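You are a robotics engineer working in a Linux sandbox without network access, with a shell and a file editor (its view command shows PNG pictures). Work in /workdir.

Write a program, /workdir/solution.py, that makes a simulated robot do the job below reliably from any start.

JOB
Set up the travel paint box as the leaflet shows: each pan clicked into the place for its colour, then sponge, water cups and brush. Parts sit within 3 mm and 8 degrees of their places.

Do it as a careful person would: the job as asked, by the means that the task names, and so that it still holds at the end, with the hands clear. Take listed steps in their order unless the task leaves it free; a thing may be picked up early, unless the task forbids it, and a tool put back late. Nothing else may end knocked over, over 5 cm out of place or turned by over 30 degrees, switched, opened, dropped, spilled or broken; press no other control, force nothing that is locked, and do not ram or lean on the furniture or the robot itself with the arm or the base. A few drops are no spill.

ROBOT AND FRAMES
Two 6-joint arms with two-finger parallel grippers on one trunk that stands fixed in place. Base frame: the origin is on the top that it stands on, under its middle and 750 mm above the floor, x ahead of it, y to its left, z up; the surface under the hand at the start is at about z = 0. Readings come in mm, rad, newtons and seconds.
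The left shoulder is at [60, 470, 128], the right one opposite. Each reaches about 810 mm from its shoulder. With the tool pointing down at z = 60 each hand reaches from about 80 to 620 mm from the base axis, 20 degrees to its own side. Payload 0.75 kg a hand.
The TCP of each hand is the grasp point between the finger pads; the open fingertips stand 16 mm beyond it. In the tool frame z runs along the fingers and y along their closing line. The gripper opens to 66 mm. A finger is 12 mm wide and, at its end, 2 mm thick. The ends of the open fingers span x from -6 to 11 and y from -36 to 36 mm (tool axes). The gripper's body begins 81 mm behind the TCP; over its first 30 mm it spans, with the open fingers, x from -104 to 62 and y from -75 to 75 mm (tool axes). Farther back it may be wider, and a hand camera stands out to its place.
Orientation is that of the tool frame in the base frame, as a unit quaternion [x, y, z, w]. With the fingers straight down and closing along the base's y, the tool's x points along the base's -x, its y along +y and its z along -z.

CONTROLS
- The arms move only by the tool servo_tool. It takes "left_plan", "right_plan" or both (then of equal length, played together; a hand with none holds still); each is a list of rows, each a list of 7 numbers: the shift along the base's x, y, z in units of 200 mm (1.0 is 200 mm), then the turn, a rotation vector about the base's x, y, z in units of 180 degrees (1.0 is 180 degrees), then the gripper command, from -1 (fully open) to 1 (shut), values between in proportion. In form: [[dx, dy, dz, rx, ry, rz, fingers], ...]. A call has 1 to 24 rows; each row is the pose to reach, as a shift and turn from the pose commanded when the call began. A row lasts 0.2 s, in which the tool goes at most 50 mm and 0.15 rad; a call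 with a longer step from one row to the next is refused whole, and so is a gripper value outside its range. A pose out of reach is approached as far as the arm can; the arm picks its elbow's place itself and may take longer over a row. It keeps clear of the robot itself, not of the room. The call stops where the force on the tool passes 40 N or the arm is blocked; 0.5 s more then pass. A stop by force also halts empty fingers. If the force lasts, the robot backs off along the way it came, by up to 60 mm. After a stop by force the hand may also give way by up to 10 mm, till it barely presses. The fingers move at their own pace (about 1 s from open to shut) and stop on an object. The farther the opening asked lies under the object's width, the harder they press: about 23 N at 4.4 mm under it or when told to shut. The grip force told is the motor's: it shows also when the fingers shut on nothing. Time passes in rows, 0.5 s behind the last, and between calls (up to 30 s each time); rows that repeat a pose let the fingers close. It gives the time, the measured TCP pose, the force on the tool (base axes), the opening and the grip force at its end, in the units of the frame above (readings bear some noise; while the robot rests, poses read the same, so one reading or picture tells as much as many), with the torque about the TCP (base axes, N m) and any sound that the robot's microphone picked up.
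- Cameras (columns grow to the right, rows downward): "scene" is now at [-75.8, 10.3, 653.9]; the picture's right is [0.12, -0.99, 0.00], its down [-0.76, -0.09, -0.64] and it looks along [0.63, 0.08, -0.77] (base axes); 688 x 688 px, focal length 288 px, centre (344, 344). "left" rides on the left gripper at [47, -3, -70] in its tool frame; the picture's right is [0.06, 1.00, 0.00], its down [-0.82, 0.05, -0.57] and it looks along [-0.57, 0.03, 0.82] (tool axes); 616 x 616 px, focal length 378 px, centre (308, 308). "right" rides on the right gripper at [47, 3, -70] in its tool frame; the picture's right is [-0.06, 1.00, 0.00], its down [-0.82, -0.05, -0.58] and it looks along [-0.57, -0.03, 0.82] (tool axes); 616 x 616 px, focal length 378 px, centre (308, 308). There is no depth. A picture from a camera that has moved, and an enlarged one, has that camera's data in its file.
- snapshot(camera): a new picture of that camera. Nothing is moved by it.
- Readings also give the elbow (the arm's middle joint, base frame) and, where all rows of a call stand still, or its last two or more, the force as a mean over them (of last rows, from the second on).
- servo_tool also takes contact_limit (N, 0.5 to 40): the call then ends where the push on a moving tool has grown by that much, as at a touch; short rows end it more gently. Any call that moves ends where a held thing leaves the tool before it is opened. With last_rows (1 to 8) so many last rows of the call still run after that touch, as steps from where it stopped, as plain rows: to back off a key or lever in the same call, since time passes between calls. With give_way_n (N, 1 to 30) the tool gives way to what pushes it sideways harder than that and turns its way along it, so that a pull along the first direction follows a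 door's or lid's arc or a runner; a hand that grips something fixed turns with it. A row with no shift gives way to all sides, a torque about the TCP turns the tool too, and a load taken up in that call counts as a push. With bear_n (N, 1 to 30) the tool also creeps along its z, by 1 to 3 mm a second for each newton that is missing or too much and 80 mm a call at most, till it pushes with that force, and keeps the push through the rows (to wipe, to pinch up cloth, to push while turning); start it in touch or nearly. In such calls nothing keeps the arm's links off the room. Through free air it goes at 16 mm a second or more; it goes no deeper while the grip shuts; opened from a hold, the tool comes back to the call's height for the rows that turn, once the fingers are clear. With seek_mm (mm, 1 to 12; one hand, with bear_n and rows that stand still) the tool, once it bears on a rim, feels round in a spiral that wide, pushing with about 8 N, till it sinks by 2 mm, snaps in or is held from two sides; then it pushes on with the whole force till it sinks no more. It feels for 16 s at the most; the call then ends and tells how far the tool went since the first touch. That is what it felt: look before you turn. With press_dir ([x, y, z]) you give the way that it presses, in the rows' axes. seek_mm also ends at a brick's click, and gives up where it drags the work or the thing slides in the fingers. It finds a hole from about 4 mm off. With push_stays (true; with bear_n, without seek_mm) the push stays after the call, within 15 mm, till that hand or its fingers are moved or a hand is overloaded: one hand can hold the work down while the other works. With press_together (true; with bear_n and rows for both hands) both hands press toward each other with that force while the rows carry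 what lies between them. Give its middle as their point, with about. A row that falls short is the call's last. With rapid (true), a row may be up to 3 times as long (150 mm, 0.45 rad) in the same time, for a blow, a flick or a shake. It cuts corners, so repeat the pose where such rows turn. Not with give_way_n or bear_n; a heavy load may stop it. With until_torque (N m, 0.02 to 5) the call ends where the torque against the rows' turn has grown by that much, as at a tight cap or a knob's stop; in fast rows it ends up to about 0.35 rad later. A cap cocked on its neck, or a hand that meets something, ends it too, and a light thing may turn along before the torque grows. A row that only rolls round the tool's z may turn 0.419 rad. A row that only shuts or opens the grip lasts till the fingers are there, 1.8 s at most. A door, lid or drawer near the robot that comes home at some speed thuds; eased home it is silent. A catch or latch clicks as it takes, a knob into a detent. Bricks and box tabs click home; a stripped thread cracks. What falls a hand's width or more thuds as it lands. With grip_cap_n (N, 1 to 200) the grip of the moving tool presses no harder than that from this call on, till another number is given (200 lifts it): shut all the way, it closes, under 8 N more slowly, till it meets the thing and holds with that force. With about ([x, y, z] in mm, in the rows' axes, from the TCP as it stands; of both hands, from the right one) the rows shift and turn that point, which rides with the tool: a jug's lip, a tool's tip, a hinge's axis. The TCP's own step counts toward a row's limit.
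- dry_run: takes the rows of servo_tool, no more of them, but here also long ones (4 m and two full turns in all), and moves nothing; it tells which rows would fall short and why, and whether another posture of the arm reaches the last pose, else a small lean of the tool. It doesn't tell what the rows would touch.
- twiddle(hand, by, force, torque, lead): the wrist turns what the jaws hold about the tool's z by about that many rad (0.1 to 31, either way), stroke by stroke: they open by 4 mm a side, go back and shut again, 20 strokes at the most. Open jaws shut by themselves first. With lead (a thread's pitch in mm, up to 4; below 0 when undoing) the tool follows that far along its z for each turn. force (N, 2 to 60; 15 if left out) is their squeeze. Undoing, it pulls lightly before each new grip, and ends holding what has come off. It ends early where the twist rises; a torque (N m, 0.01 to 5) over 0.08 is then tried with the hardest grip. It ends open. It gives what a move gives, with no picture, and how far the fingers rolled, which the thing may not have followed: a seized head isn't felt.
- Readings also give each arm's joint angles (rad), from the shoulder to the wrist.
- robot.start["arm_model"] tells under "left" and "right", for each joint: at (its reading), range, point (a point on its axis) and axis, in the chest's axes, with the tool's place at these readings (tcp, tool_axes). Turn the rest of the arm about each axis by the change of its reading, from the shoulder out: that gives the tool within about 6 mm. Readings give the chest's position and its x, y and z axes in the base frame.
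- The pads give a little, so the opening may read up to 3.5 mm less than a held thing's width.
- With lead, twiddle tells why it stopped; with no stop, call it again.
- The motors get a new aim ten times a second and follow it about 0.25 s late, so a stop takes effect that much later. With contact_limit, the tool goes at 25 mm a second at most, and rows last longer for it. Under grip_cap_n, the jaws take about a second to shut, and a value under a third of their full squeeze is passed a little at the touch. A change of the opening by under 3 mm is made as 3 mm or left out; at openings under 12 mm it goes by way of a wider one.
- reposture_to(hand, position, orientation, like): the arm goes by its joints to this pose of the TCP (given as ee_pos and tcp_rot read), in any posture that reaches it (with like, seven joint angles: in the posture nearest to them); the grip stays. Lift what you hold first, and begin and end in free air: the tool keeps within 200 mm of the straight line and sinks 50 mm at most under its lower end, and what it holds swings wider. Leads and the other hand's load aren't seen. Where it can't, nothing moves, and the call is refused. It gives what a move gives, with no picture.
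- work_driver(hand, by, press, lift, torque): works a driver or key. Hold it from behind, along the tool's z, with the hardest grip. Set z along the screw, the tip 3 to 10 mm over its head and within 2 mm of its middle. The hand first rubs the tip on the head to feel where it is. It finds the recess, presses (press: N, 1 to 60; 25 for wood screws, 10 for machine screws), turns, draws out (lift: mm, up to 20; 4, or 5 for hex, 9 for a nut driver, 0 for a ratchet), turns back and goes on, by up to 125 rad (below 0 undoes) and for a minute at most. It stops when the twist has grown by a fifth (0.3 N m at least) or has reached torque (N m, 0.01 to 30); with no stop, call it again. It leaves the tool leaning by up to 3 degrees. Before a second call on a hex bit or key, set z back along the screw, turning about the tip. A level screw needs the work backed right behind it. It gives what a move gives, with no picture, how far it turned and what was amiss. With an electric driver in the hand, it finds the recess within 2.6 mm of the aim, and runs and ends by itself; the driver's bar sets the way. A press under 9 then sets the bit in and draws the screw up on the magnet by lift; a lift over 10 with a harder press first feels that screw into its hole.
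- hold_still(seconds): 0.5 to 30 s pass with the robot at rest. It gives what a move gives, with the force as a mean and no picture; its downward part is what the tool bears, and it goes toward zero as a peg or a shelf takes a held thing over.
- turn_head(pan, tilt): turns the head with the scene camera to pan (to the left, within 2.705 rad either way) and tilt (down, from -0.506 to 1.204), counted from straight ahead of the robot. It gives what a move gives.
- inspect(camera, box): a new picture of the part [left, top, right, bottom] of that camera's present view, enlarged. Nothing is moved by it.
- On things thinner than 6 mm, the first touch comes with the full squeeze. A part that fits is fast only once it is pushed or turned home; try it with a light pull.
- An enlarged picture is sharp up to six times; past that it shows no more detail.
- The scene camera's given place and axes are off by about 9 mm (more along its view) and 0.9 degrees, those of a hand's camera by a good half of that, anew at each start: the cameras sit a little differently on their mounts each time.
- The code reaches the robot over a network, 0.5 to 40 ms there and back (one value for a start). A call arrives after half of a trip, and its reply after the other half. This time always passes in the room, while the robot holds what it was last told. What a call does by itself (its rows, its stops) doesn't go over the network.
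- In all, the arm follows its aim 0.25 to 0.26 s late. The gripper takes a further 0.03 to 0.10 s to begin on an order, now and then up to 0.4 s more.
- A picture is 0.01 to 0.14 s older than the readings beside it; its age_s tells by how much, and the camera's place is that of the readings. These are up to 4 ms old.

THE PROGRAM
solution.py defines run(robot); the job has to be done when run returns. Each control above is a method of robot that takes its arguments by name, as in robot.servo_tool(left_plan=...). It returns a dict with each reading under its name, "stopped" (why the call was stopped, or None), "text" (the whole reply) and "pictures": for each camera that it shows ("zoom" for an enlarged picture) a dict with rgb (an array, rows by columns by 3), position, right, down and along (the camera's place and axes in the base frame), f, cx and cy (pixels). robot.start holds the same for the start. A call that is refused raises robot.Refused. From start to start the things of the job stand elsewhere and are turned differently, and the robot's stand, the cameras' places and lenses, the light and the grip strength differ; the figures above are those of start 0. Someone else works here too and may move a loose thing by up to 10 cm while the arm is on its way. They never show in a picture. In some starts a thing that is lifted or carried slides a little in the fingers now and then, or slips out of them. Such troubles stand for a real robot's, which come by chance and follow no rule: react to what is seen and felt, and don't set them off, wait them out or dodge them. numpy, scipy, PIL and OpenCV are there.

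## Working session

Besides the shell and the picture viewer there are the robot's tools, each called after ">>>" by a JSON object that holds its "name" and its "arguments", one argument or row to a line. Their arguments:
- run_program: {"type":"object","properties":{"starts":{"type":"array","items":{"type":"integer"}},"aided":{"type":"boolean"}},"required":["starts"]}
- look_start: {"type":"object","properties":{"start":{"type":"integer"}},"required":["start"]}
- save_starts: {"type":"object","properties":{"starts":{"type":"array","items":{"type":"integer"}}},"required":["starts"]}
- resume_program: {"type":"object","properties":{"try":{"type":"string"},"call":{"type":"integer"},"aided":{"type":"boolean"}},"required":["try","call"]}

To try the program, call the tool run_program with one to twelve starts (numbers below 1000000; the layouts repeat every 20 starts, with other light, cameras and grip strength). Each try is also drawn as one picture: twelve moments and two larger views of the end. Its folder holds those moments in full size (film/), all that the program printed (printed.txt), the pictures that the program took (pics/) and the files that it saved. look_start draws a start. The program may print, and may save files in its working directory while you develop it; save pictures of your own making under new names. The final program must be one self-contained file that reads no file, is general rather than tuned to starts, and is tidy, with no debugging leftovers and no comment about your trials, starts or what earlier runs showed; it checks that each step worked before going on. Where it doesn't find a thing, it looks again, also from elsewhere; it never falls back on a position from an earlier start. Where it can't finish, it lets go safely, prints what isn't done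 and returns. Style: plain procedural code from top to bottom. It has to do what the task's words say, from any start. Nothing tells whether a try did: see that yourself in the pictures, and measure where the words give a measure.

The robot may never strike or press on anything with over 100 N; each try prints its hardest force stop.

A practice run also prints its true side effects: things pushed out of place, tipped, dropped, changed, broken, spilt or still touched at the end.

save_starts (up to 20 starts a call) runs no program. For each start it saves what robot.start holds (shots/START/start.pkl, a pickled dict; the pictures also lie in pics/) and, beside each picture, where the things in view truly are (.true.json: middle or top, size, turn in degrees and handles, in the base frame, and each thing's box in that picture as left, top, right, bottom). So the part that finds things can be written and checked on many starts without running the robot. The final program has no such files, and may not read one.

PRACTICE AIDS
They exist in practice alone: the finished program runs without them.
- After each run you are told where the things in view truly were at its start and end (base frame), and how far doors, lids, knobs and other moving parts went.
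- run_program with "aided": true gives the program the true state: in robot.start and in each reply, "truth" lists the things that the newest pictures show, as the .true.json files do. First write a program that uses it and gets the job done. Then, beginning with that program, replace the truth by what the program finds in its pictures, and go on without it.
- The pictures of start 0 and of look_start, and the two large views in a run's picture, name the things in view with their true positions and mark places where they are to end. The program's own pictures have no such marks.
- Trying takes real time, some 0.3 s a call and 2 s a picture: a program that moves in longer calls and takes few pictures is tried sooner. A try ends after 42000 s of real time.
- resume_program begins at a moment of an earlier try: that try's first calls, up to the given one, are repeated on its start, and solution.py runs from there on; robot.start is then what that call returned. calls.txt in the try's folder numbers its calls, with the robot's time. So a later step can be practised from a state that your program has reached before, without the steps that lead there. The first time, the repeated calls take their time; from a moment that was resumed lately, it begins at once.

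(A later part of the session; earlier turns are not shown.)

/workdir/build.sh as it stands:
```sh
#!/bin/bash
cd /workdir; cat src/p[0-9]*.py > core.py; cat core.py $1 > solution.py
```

```bash
cd /workdir && cat src/p9*.py
```

```text
# ---------------------------------------------------------------- looking round

# For each kind: how far it may seem shifted, turned (rad) and raised at any corner and still count as seated.
TOLERANCE = {"pan": (2.7, 0.1, 3.1), "sponge": (3.2, 0.1, 4.0), "cup": (2.2, 0.05, 3.5), "brush": (1.7, 0.05, 4.0)}


def parking_pose(hand):
    return pose(DOWN, (300, 540 * SIDE[hand], 280))


def park(cell, hands):
    for hand in hands:
        if not is_near(true_pose(cell, hand), parking_pose(hand), 50, 0.3):
            travel(cell, hand, parking_pose(hand))


def take_turn(cell, hand, gap):
    """Sends the other hand out of the way; this one opens to gap as it moves next."""
    park(cell, [other for other in SIDE if other != hand])
    cell[hand]["grip"] = 1 - gap / 33


def scene_view(cell, area):
    """One sharp picture from the head that shows the points area, put together from enlarged ones."""
    head = cell["head"]
    u, side = project(head, area), int(0.42 * head["f"])
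    size = np.array(head["rgb"].shape[1::-1])
    counts = np.minimum(np.ceil(np.ptp(u, axis=0) / side), size // side).astype(int)
    left, top = np.clip((u.min(0) + u.max(0) - counts * side) / 2, 0, size - counts * side).astype(int)
    tiles = [[take_picture(cell, "scene", (x, y, x + side, y + side)) for x in left + side * np.arange(counts[0])]
             for y in top + side * np.arange(counts[1])]
    rgb = np.vstack([np.hstack([tile["rgb"] for tile in row]) for row in tiles])
    return dict(make_view(dict(tiles[0][0], rgb=rgb), head["T"]), white=head.get("white"))


def seek_box(cell):
    """Looks over the table for the box. Gives the view and the box's pose in it, or None."""
    for pan, tilt in ((0, 1.0), (0.3, 0.9), (-0.3, 0.9)):
        send(cell, "turn_head", pan=pan, tilt=tilt)
        whole = take_picture(cell, "scene")
        cell["head"] = make_view(whole, camera_pose(whole))
        view = scene_view(cell, corners((60, -600, 0), (620, 600, 0)))
        for yaw in (0, 0.25, -0.25):
            for place in ((x, y, RIB_LEVEL) for x in (300, 450) for y in (0, 170, -170)):
                box = find_box(view, pose(turn(yaw * EZ), place), 110, 0.1)
                if box is not None:
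                    return view, box
    return None


def set_box(cell, T):
    cell.update(box=pose(turn(turn_vector(T[:3, :3])[2] * EZ), (*T[:2, 3], RIB_LEVEL)), box_missed=0)
    for thing in cell["things"]:
        if thing["done"]:
            thing["T"] = place_of(cell, thing)


def filled_box(cell, view):
    """The edges of the box and of the parts in it, as far as those parts let the view show them."""
    model, solids, eye = BOX_MODEL, [KIT[2] + (0, 0, 0, 0.8)], apply(inverse(cell["box"]), view["T"][:3, 3])
    inside = [thing for thing in cell["things"] if thing["done"]]
    for thing in inside:
        solids.append(moved_solid(thing["place"], KINDS[thing["kind"]]["solid"]))
        model = model[clearance(solids[-1], model[:, :3]) > 3]
    model = np.vstack([model] + [moved_model(thing["place"], thing["model"]) for thing in inside])
    for planes in solids:
        model = model[~hides(planes + (0, 0, 0, 1.2), eye, model[:, :3])]
    return model


def see_box(cell, view):
    """The box's pose in a view, or None. As the box may slide, this renews its place."""
    model = filled_box(cell, view)
    view = behind(view, [hull_of(thing, 1.5) for thing in lying_about(cell)])
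    for reaches in ((4, 3, 2, 1, 1), (10, 8, 6, 4, 2, 1, 1)):
        box, share, length = fit_model(view, model, cell["box"], reaches, spread=(4, 4, 1.5, 0.008, 0.008, 0.015))
        if share > 0.48 and length > 300:
            set_box(cell, box)
            return box
    cell["box_missed"] += 1
    return None


def see_placed(cell, view, box, thing):
    """The thing's pose where the view, in which the box has the pose box, shows it at about its place; else None.

    A part may stand a little high; the brush may lie far off lengthwise, while its rests set its height."""
    kind, place = thing["kind"], box @ thing["place"]
    view = behind(view, other_solids(cell, thing, -1.2) + [moved_solid(box, KIT[2])])
    rise, shifts = (0.15, range(-12, 13, 4)) if kind == "brush" else (1.5, (0, 0.8, 1.6))
    spread = (3, 3, rise) + (1.5 / np.abs(KINDS[kind]["hull"]).max(),) * 3
    fits = [fit_model(view, thing["model"], shifted(place, d * place[:3, 2]), (3, 2, 1, 0.6), spread=spread)
            for d in shifts]
    T, share, _ = max(fits, key=lambda fit: merit(fit) - np.linalg.norm(difference(fit[0], place)))
    return aligned(kind, T, place) if share > 0.45 and has_colour(view, thing, T) else None


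def lies_true(kind, T, place):
    """Whether the pose T, as seen from close by, is that of a part that is seated at the place."""
    (shift, angle, rise), hull = TOLERANCE[kind], KINDS[kind]["hull"]
    return is_near(T, place, shift, angle) and (apply(T, hull) - apply(place, hull))[:, 2].max() < rise


def is_seated(cell, view, box, thing):
    T = see_placed(cell, view, box, thing)
    return T is not None and is_near(T, box @ thing["place"], 2.7, 0.1)


def survey(cell, view):
    """Finds the parts in a view from above. Gives the spots at which there is much to see."""
    view = behind(view, supports(cell)[1:3] + ROBOT)
    spots, busy = open_spots(cell, view)
    identify(cell, view, spots)
    return spots[busy > 0.12]


def note_clutter(cell, spots):
    """Keeps what else stands beside the board, so that the hands stay clear of it."""
    spots = spots[~on_board(cell, spots, -35) & (least_clearance(other_solids(cell) + ROBOT, spots[:, None]) > 22)]
    groups = [spots[np.linalg.norm(spots - spot, axis=1) < 70] * (1, 1, 0) for spot in spots]
    cell["clutter"] = [solid(np.vstack(group[:, None] + prism(6, 0, 30, 6))) for group in groups]


def search_with_hands(cell, wanted):
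    """Looks down from one place after another until the wanted things are found."""
    for y in (0, 170, 340, -170, -340):
        for x in (0, -150, 130):
            if all(thing["T"] is not None for thing in wanted):
                return
            target = apply(cell["box"], (x, y, 0))
            options = [(hand, viewing_pose(cell, hand, target, 260, R @ DOWN)) for hand in SIDE for R in spins(8)]
            hand, tool = min(options, key=lambda option: strain(cell, option[0], option[1][None])[0]
                             + max(30 - room_for(fixed_solids(cell), option[1][None], 66)[0], 0))
            take_turn(cell, hand, 66)
            if travel(cell, hand, tool):
                survey(cell, hand_view(cell, hand))


def search(cell, thing):
    """Finds the box and all loose parts anew from the head, and this thing also from elsewhere if need be."""
    park(cell, SIDE)
    for other in loose_things(cell):
        other.update(T=None, seated=False)
    view = scene_view(cell, apply(cell["box"], corners((-240, -470, -18), (330, 470, 0))))
    if see_box(cell, view) is None:
        box = find_box(view, cell["box"], 110, 0.15, filled_box(cell, view))
        if box is not None:
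            set_box(cell, box)
    note_clutter(cell, survey(cell, view))
    if thing["T"] is None and len(thing["missed_at"]) < 3 and is_seated(cell, view, cell["box"], thing):
        thing["T"] = place_of(cell, thing)
    search_with_hands(cell, [thing])


def look_at(cell, hand, thing):
    """Renews the thing's pose from close by. It becomes None where the thing isn't seen there."""
    kind, view, centre = thing["kind"], hand_view(cell, hand), thing["T"][:3, 3]
    box = see_box(cell, view) if over_box(cell, centre) else None
    T = None if box is None else see_placed(cell, view, box, thing)
    thing["seated"] = T is not None and lies_true(kind, T, box @ thing["place"])
    if thing["seated"] or T is not None and kind == "brush":
        thing["T"] = box @ thing["place"] if thing["seated"] else T
        return True
    partly = behind(view, other_solids(cell, thing, -1.2))
    T, share, _ = seek_kind(partly, supports(cell) + other_solids(cell, thing), kind, centre, 14, [thing["T"]])
    if share < 0.5 or not has_colour(partly, thing, T):
        thing.update(T=None, missed_at=thing["missed_at"] + [centre])
        return False
    thing.update(T=squared(kind, T), missed_at=[])
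    notice_others(cell, view, thing, centre)
    return True


def see_held(cell, view, thing, move):
    """The pose in the tool's frame of the held thing, which may have slid from the one meant; or None."""
    model, grain, meant, gap = thing["model"], KINDS[thing["kind"]]["grain"], move["meant"], gap_of(cell, move["hand"])
    if thing["kind"] == "sponge":
        squash = np.abs(meant[1, :3]) * (1 - (gap + 0.5) / move["width"])
        model = np.c_[model[:, :3] * (1 - squash), model[:, 3:]]
    view = dict(view, T=mount(cell, move["hand"]), solids=finger_solids(gap))
    turns = np.array([turn(a * EY) @ meant[:3, :3] for a in np.arange(-0.6, 0.61, 0.04)])
    fits = [fit_model(view, model, T, grain * np.array([2, 1.2, 0.7, 0.4, 0.3]), meant, (3, 0.4, 3, 0.02, 0.3, 0.02))
            for T in propose(view, model, turns, meant[:3, 3], 14, grain, 4) + [meant]]
    T, share, _ = max(fits, key=merit)
    return aligned(thing["kind"], T, meant) if share > 0.45 else None


# ---------------------------------------------------------------- handling the parts

# For each kind: the grip's force, and how high it stands when caught on the rim of its place.
SQUEEZE = {"pan": 18, "sponge": 8, "cup": 9, "brush": 12}
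CAUGHT = {"pan": 3.0, "sponge": 5.9, "cup": 4.2, "brush": 3.0}


def is_home(thing):
    return thing["seated"] and thing["pressed"]


def holds(cell, move):
    return max(move["width"] - 7, 4) < gap_of(cell, move["hand"]) < move["width"] + 3.5


def let_go(cell, hand, opening):
    """Opens the fingers and draws back. Fingers that are hemmed in, or pinch a rib, are first worked free."""
    ease_off(cell, hand)
    start = true_pose(cell, hand)
    for rise in (5, 9, 13, 17):
        set_gap(cell, hand, opening)
        if gap_of(cell, hand) > opening - 3:
            break
        set_gap(cell, hand, gap_of(cell, hand) - 3.5)
        move_to(cell, hand, [above(start, rise)], 3)
    for gap in (opening, opening + 5, opening - 3):
        if cell["reply"][hand + "_finger_force"] > 1.5:
            set_gap(cell, hand, gap)
    move_to(cell, hand, [above(start, LOOK_HEIGHT)], 8)


def grip(cell, thing, move):
    """Shuts the fingers on the thing. Where that sits fast, the hand gives way until both touch it."""
    hand, before = move["hand"], true_pose(cell, move["hand"])
    move["held"] = shifted(move["held"], apply(inverse(before), move["tool"][:3, 3]) * (1, 0, 1))
    set_gap(cell, hand, 0, grip_cap_n=SQUEEZE[thing["kind"]])
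    excess = gap_of(cell, hand) - move["width"]
    if 1 < excess < 8:
        now = true_pose(cell, hand)
        move_to(cell, hand, [shifted(now, np.sign((now - before)[:3, 3] @ now[:3, 1]) * excess / 2 * now[:3, 1])], 2)
    return holds(cell, move)


def pick_up(cell, thing, ways, move):
    """Goes to the thing, looks at it and lifts it. Gives the move so begun, or None."""
    for _ in range(3):
        hand, tool = move["hand"], move["tool"]
        take_turn(cell, hand, move["opening"])
        if not (travel(cell, hand, above(tool, LOOK_HEIGHT)) and look_at(cell, hand, thing)) or is_home(thing):
            break
        move = choose_move(cell, thing, ways, near=tool)
        if move is None:
            break
        if move["hand"] == hand and is_near(move["tool"], tool, 15, 0.4):
            tool = move["tool"]
            set_gap(cell, hand, move["opening"])
            if (move_to(cell, hand, [above(tool, 20), tool], 7) and is_near(true_pose(cell, hand), tool, 4, 0.1)
                    and grip(cell, thing, move) and move_to(cell, hand, [above(tool, 25)], 8) and holds(cell, move)):
                return move
            let_go(cell, hand, move["opening"])
            break
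    thing["failed"].append(tool)
    return None


def take_aim(cell, thing, move):
    """Looks how the thing sits in the fingers and where its goal is.

    Gives the tool pose that joins them, or None where the box isn't seen or there is no room."""
    hand = move["hand"]
    view = hand_view(cell, hand)
    held = see_held(cell, view, thing, move)
    if held is not None and (thing["kind"] != "brush" or not is_near(held, move["held"], 4.2, 0.05)):
        move["held"] = held
    thing["T"] = true_pose(cell, hand) @ move["held"]
    if move["final"]:
        box = see_box(cell, view)
        if box is None:
            return None
        move["goal"] = box @ move["place"]
    else:
        notice_others(cell, behind(view, [hull_of(thing)]), thing, move["goal"][:3, 3])
    tool, body = move["goal"] @ inverse(move["held"]), apply(move["goal"], KINDS[thing["kind"]]["skin"])
    is_free = all(clearance(hull_of(other), body).min() > 0 for other in lying_about(cell, thing))
    has_room = room_for(obstacles(cell, thing), tool[None], move["opening"])[0] > -2
    return tool if is_free and has_room and angles_for(cell, hand, tool) is not None else None


def stopping_height(cell, thing, move):
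    """How far over its goal the held thing is to stop: a little under it, unless the fingertips would meet a rib."""
    tool = (cell["box"] @ move["place"] if move["final"] else move["goal"]) @ inverse(move["held"])
    heights = np.arange(-1.5, 3.1, 0.5)
    room = room_for(obstacles(cell, thing), np.array([above(tool, h) for h in heights]), gap_of(cell, move["hand"]))
    return heights[np.argmax(room >= min(1.0, room[-1]))]


def lower(cell, thing, move):
    """Carries the held thing over its goal and lowers it. Returns whether it has come down there.

    In the box it takes aim once more from just above, and again whenever the thing catches on a rib."""
    hand, caught = move["hand"], CAUGHT[thing["kind"]]
    if not travel(cell, hand, above(move["goal"] @ inverse(move["held"]), 30), thing, move["held"]):
        return False
    for tries_left in range(4 if move["final"] else 0, -1, -1):
        tool = take_aim(cell, thing, move) if holds(cell, move) else None
        if tool is None:
            return False
        if tries_left < 4:
            height = stopping_height(cell, thing, move)
            move_to(cell, hand, [above(tool, caught + 4), above(tool, height)], 3)
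            miss = difference(true_pose(cell, hand) @ move["held"], move["goal"])[:3]
            is_centred = thing["kind"] != "brush" or abs(miss @ move["goal"][:3, 2]) < 1.1
            if miss[2] > max(caught, height + 1) + 2:
                break
            if miss[2] < max(min(0.7 * caught, 3.1), height + 1.6) and is_centred or not tries_left:
                return True
        move_to(cell, hand, [above(tool, caught + 7)], 6)
    move_to(cell, hand, [above(tool, 40)], 8)
    return False


def other_spot(cell, thing, move, tried):
    """The best free spot, away from those tried, on which to lay down the thing as it is held; or None."""
    spots = [T for T in free_spots(cell, thing) if not any(is_near(T, other, 40) for other in tried)]
    goals = np.reshape([T @ pose(R) for T in spots for R in KINDS[thing["kind"]]["same"]], (-1, 4, 4))
    costs = tool_costs(cell, goals @ inverse(move["held"]), move["opening"], obstacles(cell, thing), 0.5)
    costs = costs[list(SIDE).index(move["hand"])]
    return goals[np.argmin(costs)] if np.isfinite(costs).any() else None


def put_down(cell, thing, move):
    """Sets the held thing down at its goal, else on a free spot, else where it was taken from."""
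    hand, tried = move["hand"], []
    move.update(meant=move["held"], place=inverse(cell["box"]) @ move["goal"], opening=move["width"] + 6)
    while not lower(cell, thing, move):
        if not holds(cell, move):
            thing["T"] = None
            return
        tried.append(move["goal"])
        spot = other_spot(cell, thing, move, tried) if len(tried) < 3 else None
        if spot is None:
            travel(cell, hand, above(move["tool"], 30), thing, move["held"])
            move_to(cell, hand, [above(move["tool"], 7), move["tool"]], 3)
            break
        move.update(goal=spot, final=False)
    thing["T"] = true_pose(cell, hand) @ move["held"]
    let_go(cell, hand, move["opening"])
    look_at(cell, hand, thing)


def move_once(cell, thing, aside=False):
    """Takes the thing one step on the way to its place. Returns False where there is no way."""
    ways = plan_ways(cell, thing, aside)
    move = choose_move(cell, thing, ways)
    if move is None:
        return False
    move = pick_up(cell, thing, ways, move)
    if move is not None:
        clicks = cell["clicks"]
        thing.update(failed=[], seated=False)
        put_down(cell, thing, move)
        thing["pressed"] = thing["kind"] not in PRESSED_IN or cell["clicks"] > clicks
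    return True


def make_room(cell, thing):
    """Moves aside the loose part that is nearest to the thing or to its place."""
    points = np.array([thing["T"][:3, 3], place_of(cell, thing)[:3, 3]])
    gaps = [(clearance(hull_of(other), points).min(), other) for other in lying_about(cell, thing)]
    return any(move_once(cell, other, aside=True) for gap, other in sorted(gaps, key=lambda pair: pair[0]) if gap < 60)


def plan_drag(cell, thing):
    """A hand, its pose with the fingertips on the thing's top, and the free shift that helps grasps most.

    Gives None unless the thing lies on the table or the board and has room to slide."""
    kind, T, solids, planes = thing["kind"], thing["T"], obstacles(cell, thing), hull_of(thing)
    body = apply(T, KINDS[kind]["skin"])
    shifts = [d for d in (R @ (35, 0, 0) for R in spins(12))
              if least_clearance(solids, np.vstack([body + t * d + 3 * EZ for t in (0.3, 0.6, 1)])) > -1]
    if not shifts or over_box(cell, T[:3, 3]) or body[:, 2].min() > BOARD_LEVEL + 4:
        return None
    shift = min(shifts, key=lambda d: grasp_costs(cell, kind, shifted(T, d), solids)[0].min())
    top = T[:3, 3] - EZ * np.max(planes @ T[:, 3] / np.maximum(planes[:, 2], 1e-6))
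    turns = [turn(lean * R[:, 0]) @ S @ DOWN for lean in (0.1, 0.35, 0.6) for R in spins(8) for S in spins(8)]
    tools = np.array([pose(R, top - R @ TIP) for R in turns])
    costs = sum(tool_costs(cell, shifted(tools, d + 4 * EZ), 3, solids, 0.5) for d in (NONE, shift))
    for i, j in np.transpose(np.unravel_index(np.argsort(costs, axis=None)[:20], costs.shape)):
        if costs[i, j] < np.inf and all(is_allowed(cell, list(SIDE)[i], shifted(tools[j], d)) for d in (NONE, shift)):
            return list(SIDE)[i], tools[j], shift
    return None


def drag_clear(cell, thing):
    """Draws a part that is hard to grasp a little way off with the fingertips. Returns whether it came along."""
    found, centre = plan_drag(cell, thing), thing["T"][:3, 3]
    if found is None:
        return False
    hand, tool, shift = found
    take_turn(cell, hand, 45)
    if not (travel(cell, hand, above(tool, LOOK_HEIGHT)) and look_at(cell, hand, thing)):
        return False
    tool = shifted(tool, thing["T"][:3, 3] - centre)
    set_gap(cell, hand, 3)
    move_to(cell, hand, [shifted(tool, d) for d in (10 * EZ, -1.5 * EZ, shift - 1.5 * EZ)], 3)
    move_to(cell, hand, [shifted(tool, shift + LOOK_HEIGHT * EZ)], 8)
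    set_gap(cell, hand, 45)
    thing.update(T=shifted(thing["T"], shift), failed=[])
    return look_at(cell, hand, thing)


def look_from_above(cell, thing, gap):
    """Takes a hand over the thing's place to look at it.

    If it is seated, gives the hand and the tool pose that puts the fingertips on its top; else None."""
    centre = place_of(cell, thing)[:3, 3]
    half_height = (KINDS[thing["kind"]]["hull"] @ thing["place"][2, :3]).max()
    top = pose(cell["box"][:3, :3] @ ACROSS, centre + half_height * EZ)
    tools = np.array([top @ pose(R @ DOWN) @ pose(p=-TIP) for R in spins(2)])
    costs = tool_costs(cell, shifted(tools, 10 * EZ), gap, fixed_solids(cell), 0.5)
    costs += [[0 if is_near(true_pose(cell, hand), tool, 80, 1.5) else 1.5 for tool in tools] for hand in SIDE]
    i, j = np.unravel_index(np.argmin(costs), costs.shape)
    hand = list(SIDE)[i]
    take_turn(cell, hand, gap)
    if travel(cell, hand, above(tools[j], 20)) and look_at(cell, hand, thing) and thing["seated"]:
        return hand, shifted(tools[j], thing["T"][:3, 3] - centre)
    return None


def click_in(cell, thing):
    """Presses on the seated pan with both fingertips, harder each time. Returns whether it was heard to snap in."""
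    clicks, found = cell["clicks"], look_from_above(cell, thing, 13)
    if found is None:
        return False
    hand, tool = found
    if move_to(cell, hand, [above(tool, 8), tool], 4):
        touch = read_angles(cell, hand)
        for force in (14, 22, 28):
            if cell["clicks"] > clicks or not push_down(cell, hand, touch, force):
                break
    move_to(cell, hand, [above(tool, 25)], 8)
    return cell["clicks"] > clicks


def pat_down(cell, thing):
    """Presses lightly on both ends of the seated sponge, as either may hang on a rim. Returns whether it did."""
    found = look_from_above(cell, thing, 45)
    if found is None:
        return False
    hand, tool = found
    set_gap(cell, hand, 6)
    ends = [shifted(tool, way * thing["T"][:3, 1]) for way in (30, -30)]
    patted = all(move_to(cell, hand, [above(end, 12), above(end, -4)], 5) and move_to(cell, hand, [above(end, 12)], 8)
                 for end in ends)
    move_to(cell, hand, [above(tool, 20)], 8)
    set_gap(cell, hand, 45)
    look_at(cell, hand, thing)
    return patted


def settle(cell, thing):
    """Makes sure of a part that lies at its place: it is looked at, and pressed home if that is still to do."""
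    if thing["pressed"]:
        look_from_above(cell, thing, 45)
    elif thing["kind"] == "sponge":
        thing["pressed"] = pat_down(cell, thing)
    else:
        thing["pressed"] = click_in(cell, thing) or thing["seated"] and click_in(cell, thing)


# ---------------------------------------------------------------- the job

TIME_LIMIT = 6000


def must_stop(cell):
    """Whether time is up, or both the hands and the head have looked for the box in vain."""
    return cell["reply"]["time"] > TIME_LIMIT or cell["box_missed"] > 4


def advance(cell, thing):
    """Takes the thing a step on. Where no grasp has room or several have failed, it is dragged clear.

    If even that can't be done, tighter grasps are allowed from then on."""
    has_way = move_once(cell, thing) or make_room(cell, thing)
    if thing["T"] is not None and (not has_way or len(thing["failed"]) > 2):
        if not drag_clear(cell, thing) and not has_way:
            cell["clutter"], thing["slack"] = [], min(thing["slack"] + 1.5, 4.5)


def install(cell, thing):
    """Works on one part until it sits in its place, pressed home."""
    thing.update(seated=False, missed_at=[], slack=0.0)
    for _ in range(10):
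        if must_stop(cell):
            break
        if thing["T"] is None or cell["box_missed"]:
            search(cell, thing)
        if thing["T"] is None:
            break
        if not is_home(thing) and is_near(thing["T"], place_of(cell, thing), 8):
            settle(cell, thing)
        if is_home(thing):
            break
        if thing["T"] is not None:
            advance(cell, thing)
    thing["done"] = is_home(thing)


def check_box(cell):
    """Presses in any pan that was heard to pop out. A part that the head doesn't see in place is looked at closely."""
    pans = [thing for thing in cell["things"] if thing["kind"] == "pan" and thing["done"]]
    for thing in pans[::-1]:
        if cell["clicks"] < len(pans):
            click_in(cell, thing)
            thing["done"] = thing["seated"]
    park(cell, SIDE)
    view = scene_view(cell, apply(cell["box"], corners((-70, -125, -5), (70, 125, 25))))
    box = see_box(cell, view)
    for thing in cell["things"]:
        if thing["done"] and (box is None or not is_seated(cell, view, box, thing)):
            thing["done"] = look_from_above(cell, thing, 45) is not None


def get_ready(cell):
    """Finds the box, calibrates the arms and the head on it, and finds the parts."""
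    for hand in SIDE:
        reset_aim(cell, hand)
        if not any(move_to(cell, hand, [parking_pose(hand)], 40) for _ in range(3)):
            return False
        reset_aim(cell, hand)
    found = seek_box(cell)
    if found is None:
        return False
    view, box = found
    set_box(cell, box)
    cell["box_guess"] = cell["box"]
    for hand in SIDE:
        take_turn(cell, hand, 66)
        if not (calibrate(cell, hand) or calibrate(cell, hand)):
            return False
    view["T"] = cell["head"]["T"] = cell["box"] @ inverse(box) @ view["T"]
    view["white"] = cell["head"]["white"] = white_of(cell, [view])
    note_clutter(cell, survey(cell, view))
    cell["bare"] = view
    search_with_hands(cell, cell["things"])
    return True


def run(robot):
    things = list_things()
    cell = {"robot": robot, "reply": robot.start, "things": things, "clicks": 0, "sightings": [], "clutter": []}
    for hand in SIDE:
        tool = read_pose(cell, hand)
        cell[hand] = {"aim": tool, "grip": -1.0, "ways": np.zeros(6), "trim": np.zeros((2, 6)), "errors": np.zeros(18),
                      "mount": inverse(tool) @ camera_pose(robot.start["pictures"][hand]), "white": None}
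    if get_ready(cell):
        steps = [[thing for thing in things if thing["kind"] == kind] for kind in KINDS]
        for step in steps + [things]:
            for _ in range(4):
                to_do = [thing for thing in step if not thing["done"]]
                for thing in to_do:
                    install(cell, thing)
                if to_do:
                    check_box(cell)
    park(cell, SIDE if "box" in cell else ())
    missing = [thing["name"] for thing in loose_things(cell)]
    print("Not done: " + ", ".join(missing) if missing else "The paint box is set up.")
```

```bash
cd /workdir && ./build.sh devhook.py && awk 'length>120' core.py | wc -l && python -c "import ast;ast.parse(open('solution.py').read())" && cat devhook.py
```

```text
0


# ================================================================ DEV ONLY
import pickle, time, traceback
LOG=[]; _f=open('trace.txt','w'); _t0=time.time(); NPIC=[2]
np.set_printoptions(linewidth=200,suppress=True,precision=1)
def D(A,B): return difference(A,B)*[1,1,1,57.3,57.3,57.3]
def tr(*a): print(*a,file=_f,flush=True)
_send=send
def send(cell, control, **arguments):
    reply=_send(cell,control,**arguments)
    if reply is None: tr('      !! REFUSED',control); return reply
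    if control in ('snapshot','inspect','dry_run'):
        if reply.get('heard'): tr('      !! heard in',control,reply.get('heard'))
        return reply
    if reply['time']>2300: raise RuntimeError('dev abort')
    d={k:v for k,v in reply.items() if k!='pictures'}; d.update(control=control,args=arguments,aim={h:cell[h]['aim'].copy() for h in SIDE}); LOG.append(d)
    if 'out of reach' in reply['text']: tr('      !! call',len(LOG),[x for x in reply['text'].split('\n') if 'out of reach' in x])
    if reply.get('stopped') or reply.get('heard'): tr('      !! call',len(LOG),'t=%.0f'%reply['time'],'stopped',reply.get('stopped'),'heard',reply.get('heard'))
    return reply
_take_picture=take_picture
def take_picture(cell,camera,box=None):
    p=_take_picture(cell,camera,box); NPIC[0]+=1
    LOG.append(dict(control='picture',camera=camera,box=box,age=p.get('age_s'),n=NPIC[0],
        T=cell.get('head',{}).get('T') if camera=='scene' else true_pose(cell,camera)@mount(cell,camera),tool=None if camera=='scene' else true_pose(cell,camera),
        gap=None if camera=='scene' else cell['reply'][camera+'_finger_gap'],boxpose=cell.get('box'),things=[dict(t) for t in cell['things']],mount=None if camera=='scene' else mount(cell,camera),white=cell.get('head' if camera=='scene' else camera,{}).get('white')))
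    return p
def wrap(name,after):
    f=globals()[name]
    def g(*a,**k):
        before={id(x):dict(x) for x in a if isinstance(x,dict)}; t=time.process_time(); before['n']=len(FITS)
        r=f(*a,**k); after(r,before,time.process_time()-t,*a,**k); return r
    globals()[name]=g
tl=lambda T:np.degrees(np.arccos(np.clip(-T[2,2],-1,1)))
LAST={}
def _fm(r,b,t,*a,**k): LAST['fit']=r
def _keep(key):
    def f(r,b,t,*a,**k): LAST[key]=r
    return f
_fit_model=fit_model
FITS=[]
def fit_model(*a,**k):
    r=_fit_model(*a,**k); FITS.append(r); return r
wrap('seek_kind',_keep('seek')); wrap('has_colour',lambda r,b,t,v,th,T:LAST.update(col=colour_misfit(colour_of(v,th['kind'],T),th['name']))); LAST['col']=-1; wrap('is_allowed',lambda r,b,t,cell,h,T:r or tr('        not allowed',T[:3,3],T[:3,0]*10))
wrap('calibrate',lambda r,b,t,cell,h:tr('calibrate',h,r,len(cell['sightings']),cell[h]['errors']*np.r_[[57]*6,[1000]*6,1,1,1,57,57,57],'box',D(cell['box'],pose()),'white',cell[h]['white'],'cpu %.0f'%t))
wrap('identify',lambda r,b,t,cell,v,s:tr('identify pic',NPIC[0],'missing',[x['name'] for x in cell['things'] if x['T'] is None],'cpu %.0f'%t))
wrap('note_clutter',lambda r,b,t,cell,v:tr('  clutter',len(cell['clutter']),[(x['name'],x['T'][:3,3].round().tolist(),round(180-tl(x['T']))) for x in cell['things'] if x['T'] is not None and not x['done']]))
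def _look(r,b,t,cell,h,th):
    T0=b[id(th)]['T']
    tr('    look pic',NPIC[0],th['name'],'SEATED' if th['seated'] else ('NOT THERE' if not r else 'moved %s at %s tilt %.0f'%(D(th['T'],T0),th['T'][:3,3],180-tl(th['T'])))+' share %.2f len %.0f col %.2f'%(*LAST['seek'][1:],LAST['col']))
wrap('look_at',_look)
def _seated(r,b,t,cell,v,box,th):
    P=box@th['place']; T,share,L=max(FITS[b['n']:],key=lambda f:merit(f)-np.linalg.norm(difference(f[0],P)))
    tr('      seated?',th['name'],r is not None and lies_true(th["kind"],r,P),D(aligned(th['kind'],T,P),P),'share %.2f len %.0f col %.2f'%(share,L,colour_misfit(colour_of(v,th['kind'],T),th['name'])))
wrap('see_placed',_seated)
wrap('see_box',lambda r,b,t,cell,v:tr('      box',None if r is None else D(r,b[id(cell)]['box']),'share %.2f len %.0f'%FITS[-1][1:]))
wrap('see_held',lambda r,b,t,cell,v,th,m:(LOG[-1].update(held=r,move=dict(m)),tr('    held pic',NPIC[0],None if r is None else D(r,m['meant']),'share %.2f len %.0f'%max(FITS[b['n']:],key=merit)[1:],'gap',gap_of(cell,m['hand']))))
wrap('plan_ways',lambda r,b,t,cell,th,aside:tr(' plan',th['name'],'aside' if aside else '','cpu %.0f'%t,'call',len(LOG),'t=%.0f'%cell['reply']['time']))
wrap('pick_up',lambda m,b,t,cell,th,ways,mv:tr('  PICK',th['name'],'FAILED' if m is None else '%s w%d o%d tilt %.0f>%.0f %s gap %.1f'%(m['hand'],m['width'],m['opening'],tl(m['tool']),tl(m['goal']@inverse(m['held'])),'final' if m['final'] else m['goal'][:3,3],gap_of(cell,m['hand']))))
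wrap('move_to',lambda r,b,t,cell,h,P,pace:tr('        move',r,D(true_pose(cell,h),P[-1]),'F',np.array(cell['reply'][h+'_wrist_force']),'z %.0f'%P[-1][2,3]))
wrap('travel',lambda r,b,t,cell,h,G,*a:tr('        travel',h,r,D(true_pose(cell,h),G)))
wrap('set_gap',lambda r,b,t,cell,h,g,**k:tr('        gap',g,'->',gap_of(cell,h),cell['reply'][h+'_finger_force']))
wrap('push_down',lambda r,b,t,cell,h,q,F:tr('        push',F,r,'F',np.array(cell['reply'][h+'_wrist_force']),D(read_pose(cell,h),forward(h,q)[0])))
wrap('click_in',lambda r,b,t,cell,th:tr('  CLICK',th['name'],r))
wrap('other_spot',lambda r,b,t,*a:tr('  SPOT_FOR',None if r is None else r[:3,3]))
_notice=notice_others
def notice_others(cell,view,thing,centre):
    old=[t['T'] for t in cell['things']]; t0=time.process_time(); keep=dict(LAST); _notice(cell,view,thing,centre); LAST.update(keep)
    for t,T in zip(cell['things'],old):
        if t['T'] is not T: tr('      NOTICED pic',NPIC[0],t['name'],t['T'][:3,3],'was',None if T is None else T[:3,3])
wrap('lower',lambda r,b,t,cell,th,m:r or tr('  LOWER refused',th['name']))
wrap('check_box',lambda r,b,t,cell:tr('== CHECK clicks',cell['clicks'],'loose',len(loose_things(cell))))
wrap('install',lambda r,b,t,cell,th:tr('== INSTALL',th['name'],th['done'],'cpu %.0f real %.0f'%(t,time.time()-_t0)))
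wrap('get_ready',lambda r,b,t,cell:(LAST.update(cell=cell),tr('ready',r,'cpu %.0f real %.0f'%(t,time.time()-_t0))))
_run=run
def run(robot):
    try: _run(robot)
    except Exception: tr(traceback.format_exc()); print(traceback.format_exc()[-600:])
    pickle.dump(LOG,open('log.pkl','wb'))
    if 'cell' in LAST: pickle.dump({k:v for k,v in LAST['cell'].items() if k not in('robot','reply','bare')},open('cell.pkl','wb'))
    print('calls',len(LOG),'real %.0f cpu %.0f'%(time.time()-_t0,time.process_time()))
wrap('stopping_height',lambda r,b,t,*a:tr('      stop at',r))
_let_go=let_go
def let_go(cell,hand,opening):
    n=len(LOG); a=cell['reply']; _let_go(cell,hand,opening); R=[a]+[l for l in LOG[n:] if l['control']=='servo_tool']
    tr('      LETGO',' | '.join('dz %.1f F %.1f gap %.1f ff %.1f'%(r[hand+'_ee_pos'][2]-a[hand+'_ee_pos'][2],r[hand+'_wrist_force'][2],r[hand+'_finger_gap'],r[hand+'_finger_force']) for r in R[:-1]))
wrap('pat_down',lambda r,b,t,cell,th:tr('  PAT',th['name'],r))
wrap('plan_drag',lambda r,b,t,cell,th:tr('  plan_drag',th['name'],None if r is None else (r[0],r[1][:3,3],'tilt %.0f'%tl(r[1]),r[2]),'cpu %.0f'%t))
wrap('drag_clear',lambda r,b,t,cell,th:tr('  DRAG',th['name'],r))
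```

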